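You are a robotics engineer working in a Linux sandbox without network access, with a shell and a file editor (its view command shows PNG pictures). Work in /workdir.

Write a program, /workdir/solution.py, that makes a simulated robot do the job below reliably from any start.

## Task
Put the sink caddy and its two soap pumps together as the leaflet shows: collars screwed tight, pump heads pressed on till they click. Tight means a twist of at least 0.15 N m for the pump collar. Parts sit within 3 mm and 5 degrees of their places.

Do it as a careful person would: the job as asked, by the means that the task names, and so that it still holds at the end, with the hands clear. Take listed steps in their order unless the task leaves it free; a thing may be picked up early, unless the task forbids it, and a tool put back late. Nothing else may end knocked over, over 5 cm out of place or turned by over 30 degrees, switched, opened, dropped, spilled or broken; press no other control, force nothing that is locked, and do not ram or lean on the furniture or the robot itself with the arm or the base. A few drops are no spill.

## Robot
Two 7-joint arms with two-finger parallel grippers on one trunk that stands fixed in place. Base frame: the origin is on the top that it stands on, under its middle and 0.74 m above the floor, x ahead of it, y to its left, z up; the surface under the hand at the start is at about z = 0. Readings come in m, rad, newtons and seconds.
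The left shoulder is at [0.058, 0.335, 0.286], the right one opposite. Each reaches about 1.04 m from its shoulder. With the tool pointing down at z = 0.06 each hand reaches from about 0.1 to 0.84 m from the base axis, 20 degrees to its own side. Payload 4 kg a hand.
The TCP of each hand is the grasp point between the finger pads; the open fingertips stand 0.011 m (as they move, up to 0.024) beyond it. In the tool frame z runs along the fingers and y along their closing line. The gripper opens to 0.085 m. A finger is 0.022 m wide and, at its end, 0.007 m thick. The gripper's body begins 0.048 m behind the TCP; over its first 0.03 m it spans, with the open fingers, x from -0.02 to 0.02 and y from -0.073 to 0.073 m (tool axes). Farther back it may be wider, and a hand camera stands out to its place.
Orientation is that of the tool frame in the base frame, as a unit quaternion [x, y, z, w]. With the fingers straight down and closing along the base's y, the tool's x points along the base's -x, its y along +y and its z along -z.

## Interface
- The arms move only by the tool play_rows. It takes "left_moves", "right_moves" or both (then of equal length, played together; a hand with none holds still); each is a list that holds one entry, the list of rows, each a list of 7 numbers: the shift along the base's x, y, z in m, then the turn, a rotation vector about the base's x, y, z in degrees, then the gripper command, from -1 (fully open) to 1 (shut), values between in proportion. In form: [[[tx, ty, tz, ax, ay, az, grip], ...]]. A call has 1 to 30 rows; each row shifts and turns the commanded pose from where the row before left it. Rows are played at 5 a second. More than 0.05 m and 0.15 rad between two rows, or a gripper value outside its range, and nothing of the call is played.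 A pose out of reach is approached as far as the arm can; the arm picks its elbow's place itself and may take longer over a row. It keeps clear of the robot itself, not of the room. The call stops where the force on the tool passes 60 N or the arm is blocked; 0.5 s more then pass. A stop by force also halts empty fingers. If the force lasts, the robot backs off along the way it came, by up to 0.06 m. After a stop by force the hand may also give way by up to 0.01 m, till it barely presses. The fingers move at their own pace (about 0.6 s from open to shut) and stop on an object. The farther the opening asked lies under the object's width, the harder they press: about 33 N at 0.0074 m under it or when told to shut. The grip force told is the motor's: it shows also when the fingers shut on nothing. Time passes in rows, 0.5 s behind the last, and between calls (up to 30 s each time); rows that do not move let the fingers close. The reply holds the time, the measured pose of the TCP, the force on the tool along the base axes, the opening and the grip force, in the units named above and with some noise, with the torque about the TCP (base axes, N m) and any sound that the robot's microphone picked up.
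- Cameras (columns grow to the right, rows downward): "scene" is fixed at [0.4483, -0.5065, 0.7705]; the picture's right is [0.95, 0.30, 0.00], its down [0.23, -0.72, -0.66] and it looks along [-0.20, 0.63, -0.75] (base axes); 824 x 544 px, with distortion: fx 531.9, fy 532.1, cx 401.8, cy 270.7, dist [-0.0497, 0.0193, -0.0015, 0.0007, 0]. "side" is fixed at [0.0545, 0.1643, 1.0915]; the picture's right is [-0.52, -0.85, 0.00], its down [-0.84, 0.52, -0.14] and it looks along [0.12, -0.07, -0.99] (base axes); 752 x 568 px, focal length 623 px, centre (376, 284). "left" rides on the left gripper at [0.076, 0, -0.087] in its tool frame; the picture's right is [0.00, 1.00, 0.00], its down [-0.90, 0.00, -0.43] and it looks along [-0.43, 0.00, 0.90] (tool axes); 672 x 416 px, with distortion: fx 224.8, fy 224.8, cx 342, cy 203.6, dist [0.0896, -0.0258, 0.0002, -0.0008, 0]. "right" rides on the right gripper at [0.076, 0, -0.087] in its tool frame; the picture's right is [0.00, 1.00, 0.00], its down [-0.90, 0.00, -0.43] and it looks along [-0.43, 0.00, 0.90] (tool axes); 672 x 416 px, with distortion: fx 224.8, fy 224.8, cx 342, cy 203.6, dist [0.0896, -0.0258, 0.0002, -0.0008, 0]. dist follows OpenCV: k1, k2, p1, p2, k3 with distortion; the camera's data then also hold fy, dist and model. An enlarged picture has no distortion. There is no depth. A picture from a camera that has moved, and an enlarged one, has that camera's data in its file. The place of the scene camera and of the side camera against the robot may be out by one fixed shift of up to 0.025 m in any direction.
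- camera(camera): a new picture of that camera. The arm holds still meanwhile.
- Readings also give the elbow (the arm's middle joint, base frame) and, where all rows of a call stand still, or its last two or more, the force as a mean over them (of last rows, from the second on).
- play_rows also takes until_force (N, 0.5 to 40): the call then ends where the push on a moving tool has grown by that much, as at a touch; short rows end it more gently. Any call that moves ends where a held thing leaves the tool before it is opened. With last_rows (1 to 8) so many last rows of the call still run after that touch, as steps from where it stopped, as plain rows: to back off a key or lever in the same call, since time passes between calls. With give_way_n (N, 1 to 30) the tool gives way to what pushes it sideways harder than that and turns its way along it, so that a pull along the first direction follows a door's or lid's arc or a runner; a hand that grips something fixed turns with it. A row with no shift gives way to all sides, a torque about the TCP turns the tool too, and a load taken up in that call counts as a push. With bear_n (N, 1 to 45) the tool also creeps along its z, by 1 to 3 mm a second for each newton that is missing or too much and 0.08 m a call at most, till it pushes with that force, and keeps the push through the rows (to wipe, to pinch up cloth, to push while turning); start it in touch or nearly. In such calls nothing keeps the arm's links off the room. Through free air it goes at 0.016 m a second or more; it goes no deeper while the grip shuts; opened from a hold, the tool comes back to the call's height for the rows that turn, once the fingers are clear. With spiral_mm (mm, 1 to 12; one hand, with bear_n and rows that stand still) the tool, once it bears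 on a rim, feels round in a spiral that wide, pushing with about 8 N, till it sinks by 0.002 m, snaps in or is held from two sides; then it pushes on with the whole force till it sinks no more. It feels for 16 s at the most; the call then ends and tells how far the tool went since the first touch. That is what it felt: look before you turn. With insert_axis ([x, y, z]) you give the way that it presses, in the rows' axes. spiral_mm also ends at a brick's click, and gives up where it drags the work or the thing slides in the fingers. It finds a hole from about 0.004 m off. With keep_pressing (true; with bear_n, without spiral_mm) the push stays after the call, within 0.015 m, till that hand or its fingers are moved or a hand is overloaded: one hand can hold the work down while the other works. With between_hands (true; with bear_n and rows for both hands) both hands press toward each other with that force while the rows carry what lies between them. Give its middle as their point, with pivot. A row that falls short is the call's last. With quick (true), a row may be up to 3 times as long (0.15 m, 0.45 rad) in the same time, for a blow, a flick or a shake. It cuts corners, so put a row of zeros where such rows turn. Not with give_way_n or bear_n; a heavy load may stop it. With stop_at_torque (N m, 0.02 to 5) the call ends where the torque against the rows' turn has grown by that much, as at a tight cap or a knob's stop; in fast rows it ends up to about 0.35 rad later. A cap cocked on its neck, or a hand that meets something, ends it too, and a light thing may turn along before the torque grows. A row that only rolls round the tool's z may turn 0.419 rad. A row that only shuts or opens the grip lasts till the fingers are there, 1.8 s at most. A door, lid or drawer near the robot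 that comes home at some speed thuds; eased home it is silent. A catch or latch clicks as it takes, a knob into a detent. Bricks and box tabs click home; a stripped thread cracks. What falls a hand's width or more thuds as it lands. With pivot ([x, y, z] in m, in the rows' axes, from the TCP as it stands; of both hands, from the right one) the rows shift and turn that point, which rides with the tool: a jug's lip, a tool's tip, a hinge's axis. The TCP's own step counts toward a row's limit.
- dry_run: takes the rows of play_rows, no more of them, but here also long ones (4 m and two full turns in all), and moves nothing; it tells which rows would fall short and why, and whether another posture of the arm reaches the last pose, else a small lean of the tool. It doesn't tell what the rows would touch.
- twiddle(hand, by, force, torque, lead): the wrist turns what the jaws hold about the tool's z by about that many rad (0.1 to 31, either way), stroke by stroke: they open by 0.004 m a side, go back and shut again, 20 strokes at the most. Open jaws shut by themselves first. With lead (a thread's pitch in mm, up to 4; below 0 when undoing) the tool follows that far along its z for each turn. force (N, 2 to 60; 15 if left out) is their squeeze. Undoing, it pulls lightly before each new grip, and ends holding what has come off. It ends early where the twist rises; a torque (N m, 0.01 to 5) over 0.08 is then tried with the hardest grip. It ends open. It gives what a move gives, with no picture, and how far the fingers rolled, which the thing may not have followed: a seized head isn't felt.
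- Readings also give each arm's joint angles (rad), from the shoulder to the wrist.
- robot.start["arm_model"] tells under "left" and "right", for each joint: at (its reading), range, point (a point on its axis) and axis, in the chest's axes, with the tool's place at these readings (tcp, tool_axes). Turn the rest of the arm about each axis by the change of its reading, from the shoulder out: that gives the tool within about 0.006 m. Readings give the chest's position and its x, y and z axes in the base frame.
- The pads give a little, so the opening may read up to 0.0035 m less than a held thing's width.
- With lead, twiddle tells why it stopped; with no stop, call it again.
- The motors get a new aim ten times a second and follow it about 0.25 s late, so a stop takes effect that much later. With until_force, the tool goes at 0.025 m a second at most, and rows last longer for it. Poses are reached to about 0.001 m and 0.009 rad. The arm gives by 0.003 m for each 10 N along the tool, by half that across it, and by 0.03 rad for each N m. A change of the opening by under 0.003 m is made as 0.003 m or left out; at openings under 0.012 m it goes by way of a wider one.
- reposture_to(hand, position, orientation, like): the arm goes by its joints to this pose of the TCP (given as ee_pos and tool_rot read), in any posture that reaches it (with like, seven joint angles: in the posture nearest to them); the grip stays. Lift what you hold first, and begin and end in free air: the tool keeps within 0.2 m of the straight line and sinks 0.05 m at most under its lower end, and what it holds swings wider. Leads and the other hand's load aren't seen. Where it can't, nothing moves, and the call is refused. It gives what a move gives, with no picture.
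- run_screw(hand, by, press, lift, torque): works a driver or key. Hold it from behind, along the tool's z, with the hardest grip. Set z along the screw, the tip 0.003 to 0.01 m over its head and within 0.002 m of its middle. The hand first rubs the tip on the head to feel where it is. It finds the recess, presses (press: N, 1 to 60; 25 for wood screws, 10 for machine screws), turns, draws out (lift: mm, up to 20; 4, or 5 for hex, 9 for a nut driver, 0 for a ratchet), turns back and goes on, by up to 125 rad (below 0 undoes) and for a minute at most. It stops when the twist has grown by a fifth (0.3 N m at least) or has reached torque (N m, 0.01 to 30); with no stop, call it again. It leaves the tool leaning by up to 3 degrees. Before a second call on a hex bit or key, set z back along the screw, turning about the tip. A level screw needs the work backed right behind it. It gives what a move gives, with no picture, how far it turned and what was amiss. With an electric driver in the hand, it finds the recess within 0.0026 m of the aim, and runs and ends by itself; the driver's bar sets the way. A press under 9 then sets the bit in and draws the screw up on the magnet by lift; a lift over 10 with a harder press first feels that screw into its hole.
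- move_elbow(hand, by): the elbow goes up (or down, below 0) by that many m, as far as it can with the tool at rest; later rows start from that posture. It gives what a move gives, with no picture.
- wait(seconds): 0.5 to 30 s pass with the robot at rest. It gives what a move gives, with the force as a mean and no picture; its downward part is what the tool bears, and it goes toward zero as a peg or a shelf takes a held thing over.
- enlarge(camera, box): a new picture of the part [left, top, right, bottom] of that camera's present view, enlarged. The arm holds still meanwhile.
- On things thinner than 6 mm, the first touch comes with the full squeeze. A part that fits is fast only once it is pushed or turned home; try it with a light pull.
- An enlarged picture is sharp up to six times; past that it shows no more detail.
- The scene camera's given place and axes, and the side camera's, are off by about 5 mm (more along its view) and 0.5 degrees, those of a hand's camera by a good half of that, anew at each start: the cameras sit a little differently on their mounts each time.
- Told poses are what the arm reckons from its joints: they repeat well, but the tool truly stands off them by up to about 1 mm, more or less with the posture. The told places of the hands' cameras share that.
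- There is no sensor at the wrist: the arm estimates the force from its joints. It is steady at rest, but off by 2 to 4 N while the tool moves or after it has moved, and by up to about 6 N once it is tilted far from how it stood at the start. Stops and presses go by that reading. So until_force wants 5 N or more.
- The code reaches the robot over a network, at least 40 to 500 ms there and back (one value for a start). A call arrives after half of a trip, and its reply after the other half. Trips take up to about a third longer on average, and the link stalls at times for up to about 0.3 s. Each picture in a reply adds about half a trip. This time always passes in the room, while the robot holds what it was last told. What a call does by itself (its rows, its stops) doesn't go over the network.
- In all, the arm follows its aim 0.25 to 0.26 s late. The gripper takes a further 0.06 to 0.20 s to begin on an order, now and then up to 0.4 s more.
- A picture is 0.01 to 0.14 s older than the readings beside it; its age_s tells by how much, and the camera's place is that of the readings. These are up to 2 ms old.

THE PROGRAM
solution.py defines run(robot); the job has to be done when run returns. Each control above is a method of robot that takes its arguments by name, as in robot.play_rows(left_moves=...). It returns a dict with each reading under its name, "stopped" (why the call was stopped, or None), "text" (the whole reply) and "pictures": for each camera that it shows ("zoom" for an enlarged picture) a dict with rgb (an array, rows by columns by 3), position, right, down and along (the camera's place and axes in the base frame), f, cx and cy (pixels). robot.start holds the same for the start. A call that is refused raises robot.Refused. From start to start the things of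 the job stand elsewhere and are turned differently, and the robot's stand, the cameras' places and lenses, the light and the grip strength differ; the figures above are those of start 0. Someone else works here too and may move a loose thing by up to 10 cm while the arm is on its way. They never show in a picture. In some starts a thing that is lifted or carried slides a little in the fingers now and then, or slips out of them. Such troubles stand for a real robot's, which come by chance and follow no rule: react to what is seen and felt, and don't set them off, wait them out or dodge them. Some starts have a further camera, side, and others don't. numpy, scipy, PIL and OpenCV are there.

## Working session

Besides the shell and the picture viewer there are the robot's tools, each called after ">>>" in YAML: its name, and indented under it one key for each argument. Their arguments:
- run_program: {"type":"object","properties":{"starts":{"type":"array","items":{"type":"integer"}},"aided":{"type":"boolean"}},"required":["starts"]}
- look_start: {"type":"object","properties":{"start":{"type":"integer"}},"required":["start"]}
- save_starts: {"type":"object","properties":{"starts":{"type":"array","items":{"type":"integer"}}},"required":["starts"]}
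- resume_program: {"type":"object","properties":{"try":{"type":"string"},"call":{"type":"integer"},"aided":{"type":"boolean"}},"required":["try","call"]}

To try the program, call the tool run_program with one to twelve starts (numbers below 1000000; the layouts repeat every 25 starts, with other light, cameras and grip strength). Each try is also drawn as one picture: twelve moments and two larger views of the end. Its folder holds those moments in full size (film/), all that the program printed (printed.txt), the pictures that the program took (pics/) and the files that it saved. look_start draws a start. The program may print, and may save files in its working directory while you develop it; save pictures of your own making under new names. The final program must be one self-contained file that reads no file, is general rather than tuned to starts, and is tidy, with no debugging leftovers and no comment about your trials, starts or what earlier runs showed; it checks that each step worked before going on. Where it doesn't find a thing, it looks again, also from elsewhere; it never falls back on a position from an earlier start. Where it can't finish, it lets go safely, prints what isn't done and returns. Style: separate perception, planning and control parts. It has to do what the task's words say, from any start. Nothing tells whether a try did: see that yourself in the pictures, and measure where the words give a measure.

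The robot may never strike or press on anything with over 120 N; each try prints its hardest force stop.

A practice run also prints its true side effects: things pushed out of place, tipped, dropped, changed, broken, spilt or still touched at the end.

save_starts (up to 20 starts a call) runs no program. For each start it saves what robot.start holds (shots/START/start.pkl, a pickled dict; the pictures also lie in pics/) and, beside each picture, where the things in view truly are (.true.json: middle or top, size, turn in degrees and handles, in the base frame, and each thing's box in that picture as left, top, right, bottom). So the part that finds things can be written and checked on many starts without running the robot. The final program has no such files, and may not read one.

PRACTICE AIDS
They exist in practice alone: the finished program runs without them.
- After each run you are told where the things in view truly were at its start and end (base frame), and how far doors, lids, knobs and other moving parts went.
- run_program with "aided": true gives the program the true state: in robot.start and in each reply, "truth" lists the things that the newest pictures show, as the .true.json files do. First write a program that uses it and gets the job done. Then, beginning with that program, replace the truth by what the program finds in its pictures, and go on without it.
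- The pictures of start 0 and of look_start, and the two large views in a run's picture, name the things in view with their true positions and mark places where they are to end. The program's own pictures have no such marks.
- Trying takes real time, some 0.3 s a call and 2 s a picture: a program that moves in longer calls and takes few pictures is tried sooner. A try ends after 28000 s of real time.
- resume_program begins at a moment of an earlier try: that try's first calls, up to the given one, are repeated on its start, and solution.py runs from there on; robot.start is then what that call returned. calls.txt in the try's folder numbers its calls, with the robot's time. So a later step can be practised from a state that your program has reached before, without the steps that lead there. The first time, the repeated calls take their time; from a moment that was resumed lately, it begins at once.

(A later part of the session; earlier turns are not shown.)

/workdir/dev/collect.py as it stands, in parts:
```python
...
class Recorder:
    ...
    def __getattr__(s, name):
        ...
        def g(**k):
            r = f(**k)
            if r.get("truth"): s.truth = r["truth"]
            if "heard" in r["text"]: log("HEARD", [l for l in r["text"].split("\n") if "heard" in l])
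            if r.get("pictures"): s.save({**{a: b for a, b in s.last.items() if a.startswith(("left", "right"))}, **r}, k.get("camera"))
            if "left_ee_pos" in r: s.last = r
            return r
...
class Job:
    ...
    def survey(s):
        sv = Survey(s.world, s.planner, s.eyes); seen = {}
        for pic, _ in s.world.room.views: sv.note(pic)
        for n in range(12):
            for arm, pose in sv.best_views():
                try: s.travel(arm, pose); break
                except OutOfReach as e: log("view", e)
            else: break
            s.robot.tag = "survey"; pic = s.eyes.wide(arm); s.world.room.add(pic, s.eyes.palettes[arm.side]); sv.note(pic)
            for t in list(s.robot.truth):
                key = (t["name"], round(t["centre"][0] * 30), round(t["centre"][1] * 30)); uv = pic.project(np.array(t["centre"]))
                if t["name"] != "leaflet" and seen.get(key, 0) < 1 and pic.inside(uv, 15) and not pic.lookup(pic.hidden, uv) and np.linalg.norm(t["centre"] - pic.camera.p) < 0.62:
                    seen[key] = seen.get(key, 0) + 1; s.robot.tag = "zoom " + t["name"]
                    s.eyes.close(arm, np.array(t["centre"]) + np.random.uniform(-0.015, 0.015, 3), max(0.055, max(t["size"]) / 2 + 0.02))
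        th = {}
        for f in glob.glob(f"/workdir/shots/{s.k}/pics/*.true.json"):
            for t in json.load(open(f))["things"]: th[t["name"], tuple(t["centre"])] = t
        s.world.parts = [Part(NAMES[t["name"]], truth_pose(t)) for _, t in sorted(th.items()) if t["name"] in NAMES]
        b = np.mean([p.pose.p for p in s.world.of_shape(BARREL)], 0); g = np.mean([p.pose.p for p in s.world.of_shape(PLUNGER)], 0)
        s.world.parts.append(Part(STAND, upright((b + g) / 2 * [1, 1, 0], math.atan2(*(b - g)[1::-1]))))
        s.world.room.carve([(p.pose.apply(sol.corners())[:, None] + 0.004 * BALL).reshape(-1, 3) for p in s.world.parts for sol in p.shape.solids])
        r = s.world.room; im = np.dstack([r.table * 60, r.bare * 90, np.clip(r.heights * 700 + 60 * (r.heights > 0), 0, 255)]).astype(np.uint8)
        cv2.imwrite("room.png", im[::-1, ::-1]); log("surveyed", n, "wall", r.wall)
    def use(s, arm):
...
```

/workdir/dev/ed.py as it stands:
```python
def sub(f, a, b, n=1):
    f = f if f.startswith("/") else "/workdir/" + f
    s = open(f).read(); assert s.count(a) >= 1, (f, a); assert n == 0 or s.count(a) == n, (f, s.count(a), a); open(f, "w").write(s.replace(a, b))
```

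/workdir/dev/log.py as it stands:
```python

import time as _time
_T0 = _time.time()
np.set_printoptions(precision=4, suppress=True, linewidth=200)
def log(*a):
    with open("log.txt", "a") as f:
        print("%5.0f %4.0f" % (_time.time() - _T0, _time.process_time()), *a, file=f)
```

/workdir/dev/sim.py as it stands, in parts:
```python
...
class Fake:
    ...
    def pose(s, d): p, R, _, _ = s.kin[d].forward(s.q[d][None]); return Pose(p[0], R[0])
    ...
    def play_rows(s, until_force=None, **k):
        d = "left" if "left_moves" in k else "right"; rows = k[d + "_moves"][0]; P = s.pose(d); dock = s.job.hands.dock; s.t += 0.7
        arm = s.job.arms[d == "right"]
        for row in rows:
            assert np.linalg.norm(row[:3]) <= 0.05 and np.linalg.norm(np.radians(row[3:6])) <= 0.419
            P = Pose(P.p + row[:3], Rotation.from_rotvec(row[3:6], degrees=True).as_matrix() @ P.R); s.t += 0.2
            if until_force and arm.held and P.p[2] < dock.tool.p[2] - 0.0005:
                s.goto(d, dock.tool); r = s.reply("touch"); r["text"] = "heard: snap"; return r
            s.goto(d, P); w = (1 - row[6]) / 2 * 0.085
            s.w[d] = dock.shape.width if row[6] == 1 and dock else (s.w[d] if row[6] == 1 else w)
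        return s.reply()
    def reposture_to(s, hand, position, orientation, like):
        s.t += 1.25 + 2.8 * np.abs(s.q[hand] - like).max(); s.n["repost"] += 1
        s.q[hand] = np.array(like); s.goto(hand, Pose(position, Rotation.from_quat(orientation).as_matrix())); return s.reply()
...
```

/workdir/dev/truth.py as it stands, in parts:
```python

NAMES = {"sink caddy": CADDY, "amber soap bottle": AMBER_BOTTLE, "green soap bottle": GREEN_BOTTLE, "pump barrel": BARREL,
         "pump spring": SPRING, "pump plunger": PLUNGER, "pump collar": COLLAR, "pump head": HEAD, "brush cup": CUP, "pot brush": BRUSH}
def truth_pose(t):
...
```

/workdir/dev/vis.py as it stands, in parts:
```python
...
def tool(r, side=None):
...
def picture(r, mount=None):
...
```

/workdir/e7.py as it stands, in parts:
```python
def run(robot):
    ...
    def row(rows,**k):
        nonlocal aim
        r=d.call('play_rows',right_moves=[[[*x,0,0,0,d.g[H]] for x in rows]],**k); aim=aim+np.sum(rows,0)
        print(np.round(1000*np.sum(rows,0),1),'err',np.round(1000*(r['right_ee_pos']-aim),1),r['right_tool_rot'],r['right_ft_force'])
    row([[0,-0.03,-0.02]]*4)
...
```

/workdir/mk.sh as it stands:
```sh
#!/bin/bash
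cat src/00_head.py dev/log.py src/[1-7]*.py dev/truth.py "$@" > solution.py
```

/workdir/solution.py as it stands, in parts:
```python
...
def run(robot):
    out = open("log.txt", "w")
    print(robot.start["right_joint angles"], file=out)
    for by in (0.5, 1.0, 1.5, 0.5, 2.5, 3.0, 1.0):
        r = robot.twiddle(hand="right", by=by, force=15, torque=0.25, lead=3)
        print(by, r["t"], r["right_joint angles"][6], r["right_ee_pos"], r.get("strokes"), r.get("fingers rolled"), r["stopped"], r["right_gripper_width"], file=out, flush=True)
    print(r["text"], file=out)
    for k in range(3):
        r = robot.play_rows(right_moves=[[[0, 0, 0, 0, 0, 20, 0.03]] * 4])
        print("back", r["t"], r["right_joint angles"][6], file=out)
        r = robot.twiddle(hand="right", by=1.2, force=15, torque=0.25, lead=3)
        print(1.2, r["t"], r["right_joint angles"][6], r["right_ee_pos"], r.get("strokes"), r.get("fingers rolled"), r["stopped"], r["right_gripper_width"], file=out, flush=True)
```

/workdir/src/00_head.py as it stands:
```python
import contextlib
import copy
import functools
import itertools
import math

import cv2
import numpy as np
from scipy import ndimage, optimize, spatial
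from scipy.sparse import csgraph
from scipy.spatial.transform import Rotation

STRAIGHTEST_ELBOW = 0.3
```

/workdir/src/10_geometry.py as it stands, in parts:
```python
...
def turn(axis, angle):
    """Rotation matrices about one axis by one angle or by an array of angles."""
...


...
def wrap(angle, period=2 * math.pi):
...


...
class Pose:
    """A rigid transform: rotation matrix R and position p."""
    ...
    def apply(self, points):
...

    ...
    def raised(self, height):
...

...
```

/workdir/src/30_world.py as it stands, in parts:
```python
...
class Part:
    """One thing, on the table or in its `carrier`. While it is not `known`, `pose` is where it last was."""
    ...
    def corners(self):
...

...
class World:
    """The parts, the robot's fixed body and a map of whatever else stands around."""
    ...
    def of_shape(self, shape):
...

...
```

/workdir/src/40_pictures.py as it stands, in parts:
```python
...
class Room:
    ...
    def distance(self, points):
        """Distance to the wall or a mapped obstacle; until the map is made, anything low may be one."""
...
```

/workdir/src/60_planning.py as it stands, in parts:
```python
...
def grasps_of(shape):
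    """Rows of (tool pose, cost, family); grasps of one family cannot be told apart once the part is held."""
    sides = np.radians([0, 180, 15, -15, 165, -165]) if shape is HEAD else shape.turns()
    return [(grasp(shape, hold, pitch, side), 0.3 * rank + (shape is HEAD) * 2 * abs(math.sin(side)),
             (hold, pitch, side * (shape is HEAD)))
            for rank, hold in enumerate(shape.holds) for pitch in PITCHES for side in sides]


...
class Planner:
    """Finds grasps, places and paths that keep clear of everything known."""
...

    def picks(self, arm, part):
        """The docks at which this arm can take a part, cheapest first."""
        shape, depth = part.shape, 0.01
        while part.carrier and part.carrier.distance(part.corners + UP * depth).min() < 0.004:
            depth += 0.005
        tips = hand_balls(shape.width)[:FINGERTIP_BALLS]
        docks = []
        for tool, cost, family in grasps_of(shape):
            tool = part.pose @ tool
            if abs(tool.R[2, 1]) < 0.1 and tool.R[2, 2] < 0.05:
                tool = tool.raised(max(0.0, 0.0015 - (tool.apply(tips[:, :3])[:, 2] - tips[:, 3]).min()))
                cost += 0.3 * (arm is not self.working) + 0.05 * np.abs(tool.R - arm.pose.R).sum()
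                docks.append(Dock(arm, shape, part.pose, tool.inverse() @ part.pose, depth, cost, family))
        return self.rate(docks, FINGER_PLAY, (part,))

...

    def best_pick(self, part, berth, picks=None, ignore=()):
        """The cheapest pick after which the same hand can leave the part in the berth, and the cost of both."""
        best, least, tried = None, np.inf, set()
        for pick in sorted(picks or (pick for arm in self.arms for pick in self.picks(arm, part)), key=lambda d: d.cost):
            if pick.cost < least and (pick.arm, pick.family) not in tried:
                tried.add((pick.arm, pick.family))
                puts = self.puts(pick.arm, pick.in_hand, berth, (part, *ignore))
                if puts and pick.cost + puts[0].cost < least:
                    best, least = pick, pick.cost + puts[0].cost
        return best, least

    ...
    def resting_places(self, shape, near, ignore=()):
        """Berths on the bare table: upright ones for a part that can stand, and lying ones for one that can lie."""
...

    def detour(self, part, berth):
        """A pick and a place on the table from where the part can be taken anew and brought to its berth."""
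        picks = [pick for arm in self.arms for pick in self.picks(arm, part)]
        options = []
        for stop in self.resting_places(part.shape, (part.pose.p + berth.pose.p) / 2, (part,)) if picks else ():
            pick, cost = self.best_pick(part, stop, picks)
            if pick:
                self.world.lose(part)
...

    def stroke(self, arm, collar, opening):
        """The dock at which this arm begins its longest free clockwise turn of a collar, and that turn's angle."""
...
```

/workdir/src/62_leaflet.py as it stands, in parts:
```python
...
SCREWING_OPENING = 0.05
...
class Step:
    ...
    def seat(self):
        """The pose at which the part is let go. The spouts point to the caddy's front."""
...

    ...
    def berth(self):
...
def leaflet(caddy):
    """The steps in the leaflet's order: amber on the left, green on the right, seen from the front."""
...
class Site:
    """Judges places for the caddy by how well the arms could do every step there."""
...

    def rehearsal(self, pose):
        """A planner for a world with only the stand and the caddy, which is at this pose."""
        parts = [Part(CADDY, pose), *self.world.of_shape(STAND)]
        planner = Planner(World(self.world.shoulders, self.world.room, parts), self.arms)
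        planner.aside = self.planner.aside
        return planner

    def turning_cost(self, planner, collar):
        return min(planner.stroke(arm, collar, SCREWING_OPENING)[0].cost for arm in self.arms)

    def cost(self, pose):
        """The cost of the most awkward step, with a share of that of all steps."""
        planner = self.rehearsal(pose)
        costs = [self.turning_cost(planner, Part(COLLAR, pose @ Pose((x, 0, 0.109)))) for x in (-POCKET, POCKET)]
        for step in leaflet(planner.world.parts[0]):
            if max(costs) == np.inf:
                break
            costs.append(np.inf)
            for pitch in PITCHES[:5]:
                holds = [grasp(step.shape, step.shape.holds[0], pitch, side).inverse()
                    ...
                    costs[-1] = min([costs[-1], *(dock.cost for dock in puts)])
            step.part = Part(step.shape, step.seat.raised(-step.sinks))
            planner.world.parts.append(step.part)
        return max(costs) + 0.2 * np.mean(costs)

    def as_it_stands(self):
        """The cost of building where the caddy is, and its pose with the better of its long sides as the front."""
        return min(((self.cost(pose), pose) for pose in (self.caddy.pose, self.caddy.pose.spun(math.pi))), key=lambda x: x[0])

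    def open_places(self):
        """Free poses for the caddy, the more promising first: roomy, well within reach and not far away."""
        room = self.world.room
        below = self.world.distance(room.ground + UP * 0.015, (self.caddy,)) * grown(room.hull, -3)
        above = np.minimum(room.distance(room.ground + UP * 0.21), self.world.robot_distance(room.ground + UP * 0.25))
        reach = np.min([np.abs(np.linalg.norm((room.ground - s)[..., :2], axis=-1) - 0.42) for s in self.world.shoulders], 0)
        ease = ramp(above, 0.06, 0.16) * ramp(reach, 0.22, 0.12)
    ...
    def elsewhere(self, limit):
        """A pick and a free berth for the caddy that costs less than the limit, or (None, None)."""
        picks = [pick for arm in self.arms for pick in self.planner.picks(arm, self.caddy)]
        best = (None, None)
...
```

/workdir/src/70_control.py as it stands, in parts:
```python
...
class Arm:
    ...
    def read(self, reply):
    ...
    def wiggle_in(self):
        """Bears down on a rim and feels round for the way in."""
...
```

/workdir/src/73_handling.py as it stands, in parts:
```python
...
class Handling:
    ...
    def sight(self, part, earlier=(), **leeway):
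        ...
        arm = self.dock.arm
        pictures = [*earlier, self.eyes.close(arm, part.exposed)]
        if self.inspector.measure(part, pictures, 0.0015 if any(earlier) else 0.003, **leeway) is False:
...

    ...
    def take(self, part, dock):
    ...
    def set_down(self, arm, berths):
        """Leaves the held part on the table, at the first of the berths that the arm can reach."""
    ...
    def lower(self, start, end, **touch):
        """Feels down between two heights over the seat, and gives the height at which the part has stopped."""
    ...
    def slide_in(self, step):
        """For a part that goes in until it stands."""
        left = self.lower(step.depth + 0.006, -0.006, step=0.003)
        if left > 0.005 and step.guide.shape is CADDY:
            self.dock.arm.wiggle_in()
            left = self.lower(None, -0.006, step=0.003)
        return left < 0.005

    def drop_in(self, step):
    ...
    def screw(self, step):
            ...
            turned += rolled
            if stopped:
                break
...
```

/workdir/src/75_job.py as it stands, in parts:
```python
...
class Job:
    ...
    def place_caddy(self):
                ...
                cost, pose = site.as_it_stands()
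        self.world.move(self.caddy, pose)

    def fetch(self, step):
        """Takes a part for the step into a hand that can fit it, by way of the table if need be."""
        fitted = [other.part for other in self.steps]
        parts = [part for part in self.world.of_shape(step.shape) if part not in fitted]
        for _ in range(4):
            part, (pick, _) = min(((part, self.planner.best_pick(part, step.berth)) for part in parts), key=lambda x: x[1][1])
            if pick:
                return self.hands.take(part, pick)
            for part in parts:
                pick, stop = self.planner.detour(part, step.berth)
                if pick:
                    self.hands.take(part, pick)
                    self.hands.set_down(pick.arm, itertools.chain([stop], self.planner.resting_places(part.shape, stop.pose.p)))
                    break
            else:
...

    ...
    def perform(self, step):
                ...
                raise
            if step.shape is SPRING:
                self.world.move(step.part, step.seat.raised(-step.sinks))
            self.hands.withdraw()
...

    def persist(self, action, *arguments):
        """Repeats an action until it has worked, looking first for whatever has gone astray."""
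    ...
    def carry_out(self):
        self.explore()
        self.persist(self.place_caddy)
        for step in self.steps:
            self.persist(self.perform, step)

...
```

```bash
cd /workdir/dev; export OMP_NUM_THREADS=1; python3 - <<'EOF'
from ed import sub
P = "src/60_planning.py"
sub(P, "np.radians([0, 180, 15, -15, 165, -165])", "np.radians([0, 15, -15, 30, -30, 180, 165, -165, 150, -150])")
sub(P, '''    def picks(self, arm, part):
        """The docks at which this arm can take a part, cheapest first."""
''', '''    def picks(self, part):
        """The docks at which either arm can take a part, cheapest first."""
        return sorted((dock for arm in self.arms for dock in self.picks_by(arm, part)), key=lambda dock: dock.cost)

    def picks_by(self, arm, part):
''')
sub(P, '''    def best_pick(self, part, berth, picks=None, ignore=()):
        """The cheapest pick after which the same hand can leave the part in the berth, and the cost of both."""
        best, least, tried = None, np.inf, set()
        for pick in sorted(picks or (pick for arm in self.arms for pick in self.picks(arm, part)), key=lambda d: d.cost):
''', '''    def best_pick(self, part, berth, picks=None):
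        """The cheapest pick after which the same hand can leave the part in the berth, and the cost of both."""
        best, least, tried = None, np.inf, set()
        for pick in picks or self.picks(part):
''')
sub(P, "berth, (part, *ignore))", "berth, (part,))")
sub(P, '''    def detour(self, part, berth):
        """A pick and a place on the table from where the part can be taken anew and brought to its berth."""
        picks = [pick for arm in self.arms for pick in self.picks(arm, part)]
''', '''    def detour(self, part, berth, picks):
        """One of the picks, and a place on the table from where the part can be taken anew and brought to its berth."""
''')
L = "src/62_leaflet.py"
sub(L, "picks = [pick for arm in self.arms for pick in self.planner.picks(arm, self.caddy)]", "picks = self.planner.picks(self.caddy)")
sub(L, '''    def rehearsal(self, pose):
        """A planner for a world with only the stand and the caddy, which is at this pose."""
        parts = [Part(CADDY, pose), *self.world.of_shape(STAND)]
        planner = Planner(World(self.world.shoulders, self.world.room, parts), self.arms)
        planner.aside = self.planner.aside
        return planner

    def turning_cost(self, planner, collar):
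        return min(planner.stroke(arm, collar, SCREWING_OPENING)[0].cost for arm in self.arms)

    def cost(self, pose):
        """The cost of the most awkward step, with a share of that of all steps."""
        planner = self.rehearsal(pose)
        costs = [self.turning_cost(planner, Part(COLLAR, pose @ Pose((x, 0, 0.109)))) for x in (-POCKET, POCKET)]
        for step in leaflet(planner.world.parts[0]):
            if max(costs) == np.inf:
                break
            costs.append(np.inf)
''', '''    def rehearsal(self, pose, bystanders):
        """Each step for a caddy at this pose, with a planner for a world in which the steps before it are done."""
        caddy = Part(CADDY, pose)
        planner = Planner(World(self.world.shoulders, self.world.room, [caddy, *bystanders]), self.arms)
        planner.aside = self.planner.aside
        for step in leaflet(caddy):
            yield step, planner
            step.part = Part(step.shape, step.seat.raised(-step.sinks))
            planner.world.parts.append(step.part)

    def cost(self, pose):
        """The cost of the most awkward step, with a share of that of all steps."""
        costs = [0.0]
        for step, planner in self.rehearsal(pose, self.world.of_shape(STAND)):
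            if step.along:
                collar = Part(COLLAR, pose @ Pose((step.along, 0, 0.109)))
                costs.append(min(planner.stroke(arm, collar, SCREWING_OPENING)[0].cost for arm in self.arms))
            if max(costs) == np.inf:
                break
            costs.append(np.inf)
''')
sub(L, '''            step.part = Part(step.shape, step.seat.raised(-step.sinks))
            planner.world.parts.append(step.part)
        return max(costs) + 0.2 * np.mean(costs)
''', '''        return max(costs) + 0.2 * np.mean(costs)

    def clearances(self):
        """Moves (part, pick, berth) for loose parts that no hand could take any more once it is their turn."""
        bystanders = [part for part in self.world.parts if part is not self.caddy]
        for step, planner in self.rehearsal(self.caddy.pose, bystanders):
            for part in self.world.of_shape(step.shape):
                if not part.carrier and self.caddy.distance(part.middle) < 0.3 and not planner.picks(part):
                    pick, stop = planner.detour(part, step.berth, self.planner.picks(part))
                    if pick:
                        yield part, pick, stop
''')
J = "src/75_job.py"
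sub(J, '''        self.world.move(self.caddy, pose)
''', '''        self.world.move(self.caddy, pose)

    def shift(self, part, pick, stop):
        """Takes a part and puts it down elsewhere on the table."""
        self.hands.take(part, pick)
        self.hands.set_down(pick.arm, itertools.chain([stop], self.planner.resting_places(part.shape, stop.pose.p)))

    def make_room(self):
        for move in Site(self.planner).clearances():
            self.shift(*move)
''')
sub(J, '''                pick, stop = self.planner.detour(part, step.berth)
                if pick:
                    self.hands.take(part, pick)
                    self.hands.set_down(pick.arm, itertools.chain([stop], self.planner.resting_places(part.shape, stop.pose.p)))
''', '''                pick, stop = self.planner.detour(part, step.berth, self.planner.picks(part))
                if pick:
                    self.shift(part, pick, stop)
''')
sub(J, '''        self.persist(self.place_caddy)
''', '''        self.persist(self.place_caddy)
        self.persist(self.make_room)
''')
EOF
timeout 550 python3 sim.py 7 2 11 > /tmp/a.txt 2>&1 & timeout 550 python3 sim.py 1 6 10 > /tmp/b.txt 2>&1; wait; cat /tmp/a.txt /tmp/b.txt | uniq -c | cut -c1-330; sed -n 60,140p collect.py
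```

```text
      1 7 done 14 t 690 cpu 28 {'rows': 0, 'repost': 22} parked 2
      1     cadd:r-45(2.6) +cadd:r-45(1.7) ambe:r-15(0.7) +ambe:r-15(0.7) gree:r0(0.1) +gree:r0(0.7) barr:r-15(0.7) +barr:r-15(0.9) barr:r-15(0.7) +barr:r-15(0.8) spri:r0(0.1) +spri:r0(1.0) spri:r-15(1.1) +spri:r-15(1.0) plun:r-30(1.9) +plun:r-30(1.0) plun:r-15(2.4) +plun:r-15(0.6) coll:r0(0.2) +coll:r0(1.3) coll:r-0(0.8) coll:r
      1 2 done 14 t 683 cpu 25 {'rows': 0, 'repost': 15} parked 2
      1     ambe:r-45(2.2) +ambe:r-45(2.5) gree:r-15(1.1) +gree:r-15(1.0) barr:r0(0.1) +barr:r0(0.7) barr:r15(0.4) +barr:r15(1.3) spri:r0(0.3) +spri:r0(0.6) spri:r15(0.8) +spri:r15(1.3) plun:r0(0.3) +plun:r0(0.3) plun:r-15(0.9) +plun:r-15(1.1) coll:r0(0.2) +coll:r0(1.0) coll:r0(2.8) coll:r-15(0.9) +coll:r-15(1.7) coll:r0(1.7) he
      1 11 done 14 t 693 cpu 37 {'rows': 0, 'repost': 14} parked 2
      1     cadd:r0(0.4) +cadd:r0(0.1) ambe:r0(0.1) +ambe:r0(0.2) gree:r0(0.1) +gree:r0(0.1) barr:r0(0.2) +barr:r0(0.4) barr:r0(0.1) +barr:r0(0.4) spri:l0(1.3) +spri:l0(0.5) spri:l-30(3.4) +spri:l-30(1.4) plun:l0(0.5) +plun:l0(0.1) plun:l0(1.0) +plun:l0(0.1) coll:l0(0.1) +coll:l0(0.8) coll:l-0(0.4) coll:l15(1.3) +coll:l15(1.3) c
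      1 1 done 14 t 730 cpu 49 {'rows': 0, 'repost': 30} parked 2
      1     ambe:r0(0.8) +ambe:r0(0.3) gree:r-15(0.5) +gree:r-15(1.8) barr:r0(0.3) +barr:r0(0.6) barr:r-15(0.6) +barr:r-15(1.7) spri:r0(0.1) +spri:r0(0.7) spri:l30(1.2) +spri:l30(1.2) plun:r-15(1.8) +plun:r-15(0.5) plun:r-15(1.8) +plun:r-15(1.4) coll:r0(0.2) +coll:r0(1.0) coll:r-0(0.6) coll:l30(1.2) +coll:l30(1.5) coll:r-0(2.4) 
      1 6 done 14 t 669 cpu 21 {'rows': 0, 'repost': 25} parked 2
      1     ambe:r-15(1.8) +ambe:r-15(0.5) gree:r0(0.1) +gree:r0(0.9) barr:r0(0.2) +barr:r0(0.4) barr:r0(0.1) +barr:r0(1.2) spri:r0(0.7) +spri:r0(0.5) spri:l45(1.8) +spri:l45(1.5) plun:r0(0.8) +plun:r0(0.2) plun:r15(0.9) +plun:r15(0.8) coll:r0(2.3) +coll:r0(0.8) coll:r-0(0.4) coll:r-45(2.1) +coll:r-45(1.9) coll:r0(1.1) head:r0(0
      1 10 done 14 t 649 cpu 26 {'rows': 0, 'repost': 20} parked 2
      1     ambe:r0(0.4) +ambe:r0(0.4) gree:r-30(1.0) +gree:r-30(1.6) barr:r0(0.1) +barr:r0(0.7) barr:r-15(0.5) +barr:r-15(1.7) spri:r0(0.1) +spri:r0(0.7) spri:l30(1.5) +spri:l30(1.2) plun:r0(0.7) +plun:r0(0.4) plun:r-15(1.0) +plun:r-15(1.6) coll:r0(0.1) +coll:r0(1.1) coll:r-0(0.6) coll:r-45(2.7) +coll:r-45(2.1) coll:r-0(2.3) he
        if route is None:
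            s.planner.refused.append((arm.side, goal)); raise OutOfReach("no route")
        try: arm.follow(route, goal)
        except OutOfReach as e:
            log("SHORT", e, arm.pose.p, goal.p, arm.joints, route[-1]); s.planner.refused.append((arm.side, goal)); raise
        log("travel", arm.side, len(route), goal.p, "dq", np.abs(arm.joints - route[-1]).max().round(2))
    def docks(s, part, pose, play, **k):
        return sorted([d for a in s.arms for d in s.planner.docks(a, part, pose, play, **k)], key=lambda d: d.cost)
    def true(s, part, P):
        ts = [t for t in s.robot.truth if NAMES.get(t["name"]) is part.shape]
        return min(ts, key=lambda t: np.linalg.norm(t["centre"] - P)) if ts else None
    def look(s, arm, part, tag):
        s.robot.tag = tag + " " + part.shape.name; s.eyes.close(arm, part.pose.apply(part.shape.corners[::3]), 0.012)
        t = s.true(part, part.middle)
        if t is None or np.linalg.norm(truth_pose(t).p - part.pose.p) > 0.035: s.robot.tag = "wide"; s.eyes.wide(arm); t = s.true(part, part.middle)
        if t is None: log("not in view", part.shape.name); return
        new = truth_pose(t); moved = np.linalg.norm(new.p - part.pose.p)
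        if moved > 0.13: log("not in view (far)", part.shape.name); return
        if moved > 0.003: log("MOVED", tag, part.shape.name, part.pose.p, t)
        part.pose = new if part.shape.repeats else upright(new.p, part.pose.yaw)
        if moved > 0.01: raise Trouble("moved")
    def in_hand(s, arm, tag):
        part = arm.held; pose = arm.pose @ arm.in_hand
        s.robot.tag = tag + " " + part.shape.name; s.eyes.close(arm, pose.apply(part.shape.corners[::3]), 0.012)
        t = s.true(part, pose.apply(part.shape.middle))
        if t is None: s.robot.tag = "wide"; s.eyes.wide(arm); t = s.true(part, pose.apply(part.shape.middle))
        if t: d = (truth_pose(t).p - pose.p) @ arm.pose.R; log("SLID" if np.abs(d).max() > 0.0025 or t["tilt"] > 3 else "held", tag, part.shape.name, d, "tilt", t["tilt"])
    def exercise(s, part):
        dock = (s.docks(part, part.pose, FINGER_PLAY, depth={BARREL: 0.065, PLUNGER: 0.02}.get(part.shape, 0.01)) or [None])[0]
        if not dock: log("NO DOCK", part.shape.name, part.pose.p); return
        log("plan", part.shape.name, part.pose.p, dock.arm.side, round(dock.grasp.pitch, 2), round(dock.cost, 2))
        arm = dock.arm; s.use(arm); arm.set_opening(part.shape.width + FINGER_PLAY); s.travel(arm, dock.hover)
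        old = part.pose; s.look(arm, part, "hover")
        way = [part.pose @ old.inverse() @ w for w in dock.way]
        top = part.pose.p[2] + part.shape.height
        near = way[1].toward(way[2], np.clip((top + 0.045 - way[1].p[2]) / (way[2].p[2] - way[1].p[2]), 0, 1))
        arm.move(near); s.look(arm, part, "near")
        if arm.feel(way[1], 8, 0.008) or arm.feel(way[0], 8, 0.008): log("TOUCH on descent", arm.pose.p, way[0].p, arm.force); arm.move(way[0])
        arm.set_opening(0)
        log("grip", part.shape.name, arm.opening, arm.force)
        if abs(arm.opening - part.shape.width) > 0.004:
            s.robot.tag = "wide"; s.eyes.wide(arm); log("MISSED", s.true(part, part.middle)); arm.set_opening(part.shape.width + FINGER_PLAY); arm.move(way[1], way[2]); return
        home = part.pose
        arm.held, arm.in_hand, part.pose = part, dock.grasp.tool.inverse(), None
        try:
            arm.move(way[1], step=0.012); arm.move(way[2]); s.in_hand(arm, "lifted")
            ds = s.planner.docks(arm, part, s.world.of_shape(CADDY)[0].pose @ upright([0, 0, 0.13]), RELEASE_PLAY, mouth=0.15, grasps=[g for g in grasps_of(part.shape) if g.family == dock.grasp.family])
            if ds:
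                s.travel(arm, ds[0].hover); s.in_hand(arm, "carried"); s.travel(arm, way[2])
            s.in_hand(arm, "back"); arm.move(way[1]); arm.feel(way[0].raised(-0.002), 6)
            if arm.pose.p[2] > way[0].p[2] + 0.004: log("put back short", arm.pose.p - way[0].p); arm.feel(way[0].raised(-0.002), 12)
            part.pose, arm.held = home, None
            arm.set_opening(part.shape.width + RELEASE_PLAY); arm.move(way[1], way[2])
        except Slipped as e:
            log("SLIPPED", e, arm.pose.p); arm.held = None; s.robot.wait(seconds=3); s.robot.tag = "fallen " + part.shape.name
            arm.set_opening(0.085); s.eyes.wide(arm); t = s.true(part, arm.pose.p); log("FELL", t)
            if not t or np.hypot(*(t["centre"] - arm.pose.p)[:2]) > 0.3: s.robot.camera(camera="scene"); t = s.true(part, arm.pose.p); log("FELL scene", t)
            if t:
                part.pose = truth_pose(t); s.eyes.close(arm, np.array(t["centre"]), 0.07)
def run(robot):
    j = Job(robot)
    arm = j.arms[0]
    for arm in j.arms:
        for w in (0.04, 0.0, 0.085):
            arm.set_opening(w); j.robot.tag = "fingers"
            tip = fingertip(arm.opening)
            for y in ((-1, 1) if w > 0.06 else (0,)):
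                j.eyes.close(arm, arm.pose.apply([[0.011, (y or k) * (arm.opening / 2 + 0.004), tip - b] for b in (0, 0.0375) for k in (-1, 1)]), 0.012)
    j.survey()
    for shape in (AMBER_BOTTLE, GREEN_BOTTLE, BARREL, SPRING, PLUNGER, COLLAR, HEAD, CUP, BRUSH):
        for part in j.world.of_shape(shape):
            for attempt in range(3):
                try: j.exercise(part); break
                except Trouble as e:
                    log("TROUBLE", repr(e))
                    if any(a.held for a in j.arms): return
```

```bash
cd /workdir; df -h . | tail -1; du -sh runs; cat dev/vis.py; cat > dev/trace.py <<'EOF'

import json, os, pickle, re, traceback
def png(a): return cv2.imencode(".png", a, [cv2.IMWRITE_PNG_COMPRESSION, 1])[1]
def pp(P): return (P.p, P.R)
class Tracer:
    def __init__(s, robot):
        s._r = robot; s.start = robot.start; s.Refused = robot.Refused; s.truth = robot.start.get("truth", []); s.t = robot.start["t"]; s.calls = 0; s.n = 0; s.last = robot.start
        os.makedirs("rec", exist_ok=True)
    def __getattr__(s, name):
        f = getattr(s._r, name)
        def g(**k):
            t0 = s.t; before = s.last
            try: r = f(**k)
            except s.Refused as e: log("   REFUSED", name, str(e)[:200]); raise
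            s.calls += 1; s.t = r.get("t", s.t)
            if "truth" in r and r.get("pictures"): s.truth = r["truth"]
            if "left_ee_pos" in r: s.last = r
            heard = [l for l in r["text"].split("\n") if "heard" in l]
            if heard: log("   HEARD", heard)
            if name == "reposture_to":
                key = k["hand"] + "_joint angles"; dq = np.abs(np.subtract(r[key], before[key])).max(); extra = s.t - t0 - 1.25 - 2.8 * dq
                if extra > 3 or np.abs(np.subtract(r[key], k["like"])).max() > 0.3: log("   reposture dq %.2f extra %.1f off-like %.2f" % (dq, extra, np.abs(np.subtract(r[key], k["like"])).max()))
            if name == "twiddle": log("   twiddle by %.2f rolled %s stopped %s" % (k["by"], r.get("fingers rolled"), r["stopped"]), np.array(r[k["hand"] + "_ee_pos"]))
            elif r.get("stopped"):
                side = "left" if "left_moves" in k else "right"
                log("   stopped:", r["stopped"][:90], {a: b for a, b in k.items() if "moves" not in a}, np.array(r.get(side + "_ee_pos")), "F", r.get(side + "_ft_force"))
            return r
        return g
T = None
_log = log
def log(*a): _log("%4d %5.0f" % (T.calls, T.t) if T else "", *a)
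def print(*a): log("PRINT", *a); __import__("builtins").print(*a)
def true_of(shape, p):
    ts = [t for t in T.truth if NAMES.get(t["name"]) is shape]
    return min(ts, key=lambda t: np.linalg.norm(t["centre"] - p)) if ts else None
def versus(shape, pose):
    t = true_of(shape, pose.apply(shape.middle))
    if not t: return ""
    if t.get("tilt", 0) > 20: return "true tilt %s centre err %s" % (t["tilt"], 1000 * (pose.apply(shape.middle) - t["centre"]))
    P = truth_pose(t); e = 1000 * (pose.apply(shape.middle) - P.apply(shape.middle))
    return "err %.1f %.1f %.1f yaw %.1f tilt %.1f/%s" % (*e, math.degrees(wrap(pose.yaw - P.yaw, 2 * math.pi / shape.repeats)) if shape.repeats else 0, math.degrees(pose.lean), t.get("tilt"))
def wrapped(cls, name):
    def deco(f):
        old = getattr(cls, name); setattr(cls, name, lambda *a, **k: f(old, *a, **k))
    return deco
def keep(picture):
    if not hasattr(picture, "n"):
        picture.n = T.n; T.n += 1
        pickle.dump(dict(rgb=cv2.imencode(".jpg", picture.rgb, [cv2.IMWRITE_JPEG_QUALITY, 98, cv2.IMWRITE_JPEG_SAMPLING_FACTOR, cv2.IMWRITE_JPEG_SAMPLING_FACTOR_444])[1], hidden=png(picture.hidden.astype(np.uint8)), camera=pp(picture.camera), focal=picture.focal, centre=picture.centre,
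                         distortion=picture.distortion, truth=T.truth, call=T.calls), open("rec/p%03d.pkl" % picture.n, "wb"))
    return picture.n
_best_match, MN = best_match, [0]
def best_match(shape, belief, pictures, others=(), *a, **k):
    m = _best_match(shape, belief, pictures, others, *a, **k); MN[0] += 1
    name = lambda sh: "full stand" if isinstance(sh, Group) else sh.name
    pickle.dump(dict(shape=name(shape), belief=(pp(belief.pose), pp(belief.frame), belief.spread), pictures=[keep(p) for p in pictures], others=[(name(o.shape), pp(o.pose)) for o in others], args=a,
                     pose=pp(m.pose), support=m.support, by=traceback.extract_stack()[-2].name), open("rec/m%03d.pkl" % MN[0], "wb"))
    log("   m%03d %s %s sup %s change %s %s" % (MN[0], traceback.extract_stack()[-2].name, shape.name, ["%.2f" % m.supports.get(p, 0) for p in pictures], " ".join("%.1f" % x for x in np.r_[m.change[:3] * 1000, np.degrees(m.change[3:])]), versus(shape, m.pose) if "outline" not in k else ""))
    return m
@wrapped(Eyes, "scan")
def _(old, self, arm):
    s = old(self, arm); log("scan p%03d" % keep(s.picture), arm.side, arm.pose.p); return s
@wrapped(Handling, "enter")
def _(old, self, dock):
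    log("dock", "put" if dock.arm.held else "get", dock.shape.name, dock.arm.side, dock.pose.p, "tilt %.0f cost %.1f" % (math.degrees(math.acos(min(1, -dock.tool.R[2, 2]))) * np.sign(dock.tool.R[2, 0]), dock.cost)); return old(self, dock)
@wrapped(Arm, "follow")
def _(old, self, corners, goal):
    old(self, corners, goal); off = np.abs(self.joints - corners[-1]).max()
    if off > 0.4 or len(corners) > 2: log("   route", self.side, len(corners), "off %.2f" % off)
@wrapped(Handling, "grip")
def _(old, self, part):
    try: old(self, part)
    finally: log("   grip", part.shape.name, "%.4f" % self.dock.arm.opening)
@wrapped(Handling, "lower")
def _(old, self, *a, **k):
    h = old(self, *a, **k); log("   lower", a, k, "left %.1f" % (1000 * h)); return h
@wrapped(Job, "perform")
def _(old, self, step):
    log("STEP", step.name); return old(self, step)
@wrapped(Room, "carve")
def _(old, r, parts):
    old(r, parts); im = np.dstack([r.table * 60, r.bare * 90, np.clip(r.heights * 700 + 60 * (r.heights > 0), 0, 255)]).astype(np.uint8)
    for p in parts:
        for c in np.rint((p.corners - r.ORIGIN) / r.CELL).astype(int): im[c[0], c[1]] = 255
    cv2.imwrite("room.png", cv2.resize(im[::-1, ::-1], None, fx=2, fy=2, interpolation=cv2.INTER_NEAREST)); log("carved", len(r.views), r.wall)
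@wrapped(Site, "cost")
def _(old, self, pose):
    c = old(self, pose); log("   site", pose.p, "%.0f" % math.degrees(pose.yaw), "%.1f" % c); return c
_run = run
def run(robot):
    global T
    T = Tracer(robot)
    try: _run(T)
    except BaseException: log(traceback.format_exc()); raise
    log("END")
    if "truth" in robot.start:
        for cam in ("scene", "left", "right"): T.camera(camera=cam); pickle.dump(T.truth, open("rec/end_%s.pkl" % cam, "wb"))
EOF
python3 - <<'EOF'
import sys; sys.path.insert(0, "dev")
from ed import sub
H = "src/73_handling.py"
sub(H, '''        """For a part that goes in until it stands."""
        left = self.lower(step.depth + 0.006, -0.006, step=0.003)
        if left > 0.005 and step.guide.shape is CADDY:
            self.dock.arm.wiggle_in()
            left = self.lower(None, -0.006, step=0.003)
        return left < 0.005
''', '''        """For a part that goes in until it stands, or until the hand has no room to follow it."""
        end = 0.0 if step.sinks else -0.006
        left = self.lower(step.depth + 0.006, end, step=0.003)
        if left > 0.005 and step.guide.shape is CADDY:
            self.dock.arm.wiggle_in()
            left = self.lower(None, end, step=0.003)
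        return left < 0.005
''')
sub("src/75_job.py", "            if step.shape is SPRING:\n", "            if step.shape in (SPRING, CUP):\n")
EOF
./mk.sh dev/trace.py; python3 -c "import ast;ast.parse(open('solution.py').read())"; wc solution.py
```

```text
/dev/vda        252G  2.7G   79G   4% /
1.1G	runs
from rec import *
from mont import mont
G = source(); globals().update({k: v for k, v in G.items() if not k.startswith("__")})
ROWS = pickle.load(open("/workdir/tmp/index.pkl", "rb"))
def tool(r, side=None):
    side = side or r["cam"]; return Pose(r[side + "_ee_pos"], Rotation.from_quat(r[side + "_tool_rot"]).as_matrix())
def run_of(r): return r["file"].split("/")[3]
def picture(r, mount=None):
    data = load(r["file"])["pictures"][r["key"]]
    side = r["cam"] if r["cam"] in ("left", "right") else r["key"]
    if mount is None or side not in ("left", "right"): return Picture(data)
    t = tool(r, side); return Picture(data, t @ mount @ t.inverse())
def draw(pic, lines, pose, im=None, k=1, col=None):
    if im is None: im = cv2.resize((255 * (pic.rgb[..., ::-1] / 255.) ** 0.8).astype(np.uint8), None, fx=k, fy=k, interpolation=cv2.INTER_CUBIC)
    px, n = lines.in_picture(pose, pic)
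    for p, c in zip(px, lines.crisp):
        cv2.circle(im, tuple(np.rint(((p + 0.5) * k - 0.5) * 16).astype(int)), 16, col or ((0, 255, 0) if c else (255, 0, 255)), -1, cv2.LINE_AA, 4)
    return im
def crop(pic, lines, pose, size=460, show=True):
    px, n = lines.in_picture(pose, pic); lo, hi = px.min(0), px.max(0); c = (lo + hi) / 2; k = size / ((hi - lo).max() * 1.15)
    M = np.array([[k, 0, size / 2 - k * c[0]], [0, k, size / 2 - k * c[1]]])
    im = cv2.warpAffine((255 * (pic.rgb[..., ::-1] / 255.) ** 0.7).astype(np.uint8), M, (size, size), flags=cv2.INTER_CUBIC)
    if show:
        for p, cr in zip(px, lines.crisp): cv2.circle(im, tuple(np.rint((M @ [*p, 1]) * 16).astype(int)), 20, (0, 255, 0) if cr else (255, 0, 255), -1, cv2.LINE_AA, 4)
    return im
MOUNTS = {k: Pose(*v) for k, v in pickle.load(open("/workdir/tmp/mounts.pkl", "rb")).items()} if os.path.exists("/workdir/tmp/mounts.pkl") else {}
def calibrated(r):
    side = r["cam"] if r["cam"] in ("left", "right") else r["key"]
    pic = picture(r, MOUNTS[run_of(r), side]); t = tool(r, side); b = hand_balls(r[side + "_gripper_width"])
    b = b[(b[:, 3] < 0.021) & (b[:, 0] < 0.02)]
    pic.hidden = pic.covered_by([t.apply(c[:3] + c[3] * BALL) for c in b])
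    return pic
def cases(name, tags=("near", "hover", "zoom"), held=False):
    """(row, truth) pairs in which the named thing is the subject and lies inside the picture"""
    out = []
    for r in ROWS:
        if r["key"] != "zoom" or not r["tag"].startswith(tags) or r["cam"] not in ("left", "right"): continue
        D = r["data"]; R = np.array([D["right"], D["down"], D["along"]])
        for t in r["truth"]:
            if t["name"] != name: continue
            q = R @ (np.array(t["centre"]) - D["position"]); uv = q[:2] / q[2] * D["f"] + [D["cx"], D["cy"]]; s = D["f"] / q[2]
            inhand = np.linalg.norm(np.array(t["centre"]) - tool(r).p) < 0.06 and t["foot_top_z"][0] > 0.05
            if q[2] > 0 and (uv > 40).all() and (uv < [632, 376]).all() and inhand == held and t["tilt"] < 8: out.append((r, t, s))
    return out
def standing(pose, shape, slack=0.0015, yaw=1.5, tilt=0.3, dz=0.0007):
    return Belief(pose, Pose(pose.p), [slack, slack, dz], [tilt, tilt, yaw if shape.repeats else 1e-3])
def in_hand(pose, t, shape):
    return Belief(pose, Pose(pose.apply(shape.middle), t.R), [0.0012, 0.0006, 0.0012], [0.5, 1.5, 1.0 if shape.repeats else 0.5])
  2424  14080 124340 solution.py
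```

>>> run_program:
  starts: [25,29]
  aided: true

```text
start 25: the program crashed; ended at 2 s after 2 calls; force stops 0; side effects: none; picture: runs/019_start25/film.png
truly, at the start (base frame, m): sink caddy middle [0.3, 0.078, 0.018], turned -168.0 degrees; amber soap bottle middle [0.216, 0.221, 0.052], turned -105.0 degrees; pump barrel middle [0.224, -0.187, 0.072], turned 153.0 degrees; pump spring middle [0.14, 0.229, 0.013], turned -145.0 degrees; pump plunger middle [0.144, -0.147, 0.041], turned 153.0 degrees; green soap bottle middle [0.311, -0.231, 0.052], turned -24.0 degrees; pump barrel middle [0.185, -0.168, 0.072], turned 153.0 degrees; pump spring middle [0.415, -0.238, 0.013], turned 7.0 degrees; pump plunger middle [0.108, -0.129, 0.041], turned 153.0 degrees; brush cup middle [0.206, 0.382, 0.024], turned 62.0 degrees; pot brush middle [0.374, 0.276, 0.041], turned 76.0 degrees; pump collar middle [0.296, 0.287, 0.015], turned 55.0 degrees; pump head middle [0.368, 0.349, 0.012], turned -153.0 degrees; pump collar middle [0.098, 0.074, 0.015], turned -171.0 degrees; pump head middle [0.492, -0.011, 0.012], turned -60.0 degrees; thumb nut middle [0.385, 0.546, 0.008], turned 180.0 degrees
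truly, at the end (base frame, m): sink caddy middle [0.3, 0.078, 0.018], turned -168.0 degrees; amber soap bottle middle [0.216, 0.221, 0.052], turned -105.0 degrees; pump barrel middle [0.224, -0.187, 0.072], turned 153.0 degrees; pump spring middle [0.14, 0.229, 0.013], turned -145.0 degrees; pump plunger middle [0.144, -0.147, 0.041], turned 153.0 degrees; green soap bottle middle [0.311, -0.231, 0.052], turned -24.0 degrees; pump barrel middle [0.185, -0.168, 0.072], turned 153.0 degrees; pump spring middle [0.415, -0.238, 0.013], turned 7.0 degrees; pump plunger middle [0.108, -0.129, 0.041], turned 153.0 degrees; brush cup middle [0.206, 0.382, 0.024], turned 62.0 degrees; pot brush middle [0.374, 0.276, 0.041], turned 76.0 degrees; pump collar middle [0.296, 0.287, 0.015], turned 55.0 degrees; pump head middle [0.368, 0.349, 0.012], turned -153.0 degrees; pump collar middle [0.098, 0.074, 0.015], turned -171.0 degrees; pump head middle [0.492, -0.011, 0.012], turned -60.0 degrees; thumb nut middle [0.385, 0.546, 0.008], turned 180.0 degrees
Traceback (most recent call last):
  File "solution.py", line 2420, in run
    try: _run(T)
         ~~~~^^^
  File "solution.py", line 2306, in run
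    job.carry_out()
    ~~~~~~~~~~~~~^^
  File "solution.py", line 2289, in carry_out
    self.explore()
    ~~~~~~~~~~~~^^
  File "solution.py", line 2183, in explore
    self.eyes.calibrate(arm)
    ~~~~~~~~~~~~~~~~~~~^^^^^
  File "solution.py", line 1046, in calibrate
    match = best_match(BRUSH, belief, pictures, tolerance=0.0007, outline=PadOutline)
  File "solution.py", line 2385, in best_match
    log("   m%03d %s %s sup %s change %s %s" % (MN[0], traceback.extract_stack()[-2].name, shape.name, ["%.2f" % m.supports.get(p, 0) for p in pictures], " ".join("%.1f" % x for x in np.r_[m.change[:3] * 1000, np.degrees(m.change[3:])]), versus(shape, m.pose) if "outline" not in k else ""))
    ~~~^^^^^^^^^^^^^^^^^^^^^^^^^^^^^^^^^^^^^^^^^^^^^^^^^^^^^^^^^^^^^^^^^^^^^^^^^^^^^^^^^^^^^^^^^^^^^^^^^^^^^^^^^^^^^^^^^^^^^^^^^^^^^^^^^^^^^^^^^^^^^^^^^^^^^^^^^^^^^^^^^^^^^^^^^^^^^^^^^^^^^^^^^^^^^^^^^^^^^^^^^^^^^^^^^^^^^^^^^^^^^^^^^^^^^^^^^^^^^^^^^^^^^^^^^^^^^^^^^^^^^^^^^^^^^^^^^^^^^^^^^^^^
  File "solution.py", line 2358, in log
    def log(*a): _log("%4d %5.0f" % (T.calls, T.t) if T else "", *a)
                 ~~~~^^^^^^^^^^^^^^^^^^^^^^^^^^^^^^^^^^^^^^^^^^^^^^^
  File "solution.py", line 20, in log
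    print("%5.0f %4.0f" % (_time.time() - _T0, _time.process_time()), *a, file=f)
    ~~~~~^^^^^^^^^^^^^^^^^^^^^^^^^^^^^^^^^^^^^^^^^^^^^^^^^^^^^^^^^^^^^^^^^^^^^^^^
TypeError: print() got an unexpected keyword argument 'file'

During handling of the above exception, another exception occurred:

Traceback (most recent call last):
  File "solution.py", line 2421, in run
    except BaseException: log(traceback.format_exc()); raise
                          ~~~^^^^^^^^^^^^^^^^^^^^^^^^
  File "solution.py", line 2358, in log
    def log(*a): _log("%4d %5.0f" % (T.calls, T.t) if T else "", *a)
                 ~~~~^^^^^^^^^^^^^^^^^^^^^^^^^^^^^^^^^^^^^^^^^^^^^^^
  File "solution.py", line 20, in log
    print("%5.0f %4.0f" % (_time.time() - _T0, _time.process_time()), *a, file=f)
    ~~~~~^^^^^^^^^^^^^^^^^^^^^^^^^^^^^^^^^^^^^^^^^^^^^^^^^^^^^^^^^^^^^^^^^^^^^^^^
TypeError: print() got an unexpected keyword argument 'file'

start 29: the program crashed; ended at 2 s after 2 calls; force stops 0; side effects: none; picture: runs/019_start29/film.png
truly, at the start (base frame, m): sink caddy middle [0.31, 0.284, 0.018], turned -74.0 degrees; amber soap bottle middle [0.381, 0.105, 0.052], turned -119.0 degrees; pump barrel middle [0.233, -0.125, 0.072], turned 152.0 degrees; pump spring middle [0.253, 0.479, 0.013], turned 77.0 degrees; pump plunger middle [0.153, -0.083, 0.041], turned 152.0 degrees; green soap bottle middle [0.283, -0.28, 0.052], turned 38.0 degrees; pump barrel middle [0.194, -0.105, 0.072], turned 152.0 degrees; pump spring middle [0.255, 0.002, 0.013], turned -25.0 degrees; pump plunger middle [0.118, -0.064, 0.041], turned 152.0 degrees; brush cup middle [0.16, 0.285, 0.024], turned -126.0 degrees; pot brush middle [0.387, 0.576, 0.041], turned 57.0 degrees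; pump collar middle [0.086, 0.238, 0.015], turned -93.0 degrees; pump head middle [0.161, 0.113, 0.012], turned -72.0 degrees; pump collar middle [0.247, 0.077, 0.015], turned 16.0 degrees; pump head middle [0.441, -0.095, 0.012], turned 130.0 degrees; thumb nut middle [0.385, 0.646, 0.008], turned 180.0 degrees
truly, at the end (base frame, m): sink caddy middle [0.31, 0.284, 0.018], turned -74.0 degrees; amber soap bottle middle [0.381, 0.105, 0.052], turned -119.0 degrees; pump barrel middle [0.233, -0.125, 0.072], turned 152.0 degrees; pump spring middle [0.253, 0.479, 0.013], turned 77.0 degrees; pump plunger middle [0.153, -0.083, 0.041], turned 152.0 degrees; green soap bottle middle [0.283, -0.28, 0.052], turned 38.0 degrees; pump barrel middle [0.194, -0.105, 0.072], turned 152.0 degrees; pump spring middle [0.255, 0.002, 0.013], turned -25.0 degrees; pump plunger middle [0.118, -0.064, 0.041], turned 152.0 degrees; brush cup middle [0.16, 0.285, 0.024], turned -126.0 degrees; pot brush middle [0.387, 0.576, 0.041], turned 57.0 degrees; pump collar middle [0.086, 0.238, 0.015], turned -93.0 degrees; pump head middle [0.161, 0.113, 0.012], turned -72.0 degrees; pump collar middle [0.247, 0.077, 0.015], turned 16.0 degrees; pump head middle [0.441, -0.095, 0.012], turned 130.0 degrees; thumb nut middle [0.385, 0.646, 0.008], turned 180.0 degrees
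Traceback (most recent call last):
  File "solution.py", line 2420, in run
    try: _run(T)
         ~~~~^^^
  File "solution.py", line 2306, in run
    job.carry_out()
    ~~~~~~~~~~~~~^^
  File "solution.py", line 2289, in carry_out
    self.explore()
    ~~~~~~~~~~~~^^
  File "solution.py", line 2183, in explore
    self.eyes.calibrate(arm)
    ~~~~~~~~~~~~~~~~~~~^^^^^
  File "solution.py", line 1046, in calibrate
    match = best_match(BRUSH, belief, pictures, tolerance=0.0007, outline=PadOutline)
  File "solution.py", line 2385, in best_match
    log("   m%03d %s %s sup %s change %s %s" % (MN[0], traceback.extract_stack()[-2].name, shape.name, ["%.2f" % m.supports.get(p, 0) for p in pictures], " ".join("%.1f" % x for x in np.r_[m.change[:3] * 1000, np.degrees(m.change[3:])]), versus(shape, m.pose) if "outline" not in k else ""))
    ~~~^^^^^^^^^^^^^^^^^^^^^^^^^^^^^^^^^^^^^^^^^^^^^^^^^^^^^^^^^^^^^^^^^^^^^^^^^^^^^^^^^^^^^^^^^^^^^^^^^^^^^^^^^^^^^^^^^^^^^^^^^^^^^^^^^^^^^^^^^^^^^^^^^^^^^^^^^^^^^^^^^^^^^^^^^^^^^^^^^^^^^^^^^^^^^^^^^^^^^^^^^^^^^^^^^^^^^^^^^^^^^^^^^^^^^^^^^^^^^^^^^^^^^^^^^^^^^^^^^^^^^^^^^^^^^^^^^^^^^^^^^^^^
  File "solution.py", line 2358, in log
    def log(*a): _log("%4d %5.0f" % (T.calls, T.t) if T else "", *a)
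                 ~~~~^^^^^^^^^^^^^^^^^^^^^^^^^^^^^^^^^^^^^^^^^^^^^^^
  File "solution.py", line 20, in log
    print("%5.0f %4.0f" % (_time.time() - _T0, _time.process_time()), *a, file=f)
    ~~~~~^^^^^^^^^^^^^^^^^^^^^^^^^^^^^^^^^^^^^^^^^^^^^^^^^^^^^^^^^^^^^^^^^^^^^^^^
TypeError: print() got an unexpected keyword argument 'file'

During handling of the above exception, another exception occurred:

Traceback (most recent call last):
  File "solution.py", line 2421, in run
    except BaseException: log(traceback.format_exc()); raise
                          ~~~^^^^^^^^^^^^^^^^^^^^^^^^
  File "solution.py", line 2358, in log
    def log(*a): _log("%4d %5.0f" % (T.calls, T.t) if T else "", *a)
                 ~~~~^^^^^^^^^^^^^^^^^^^^^^^^^^^^^^^^^^^^^^^^^^^^^^^
  File "solution.py", line 20, in log
    print("%5.0f %4.0f" % (_time.time() - _T0, _time.process_time()), *a, file=f)
    ~~~~~^^^^^^^^^^^^^^^^^^^^^^^^^^^^^^^^^^^^^^^^^^^^^^^^^^^^^^^^^^^^^^^^^^^^^^^^
TypeError: print() got an unexpected keyword argument 'file'
```

```bash
cd /workdir; python3 - <<'EOF'
import sys; sys.path.insert(0, "dev")
from ed import sub
sub("dev/log.py", "def log(*a):", "_print = print\ndef log(*a):")
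sub("dev/log.py", '        print("%5.0f', '        _print("%5.0f')
sub("dev/trace.py", '__import__("builtins").print(*a)', "_print(*a)")
sub("dev/trace.py", "    except BaseException: log(traceback.format_exc()); raise\n", "    except Exception: log(traceback.format_exc()); _print('CRASH, see log')\n")
EOF
./mk.sh dev/trace.py
```

```text
(no output)
```

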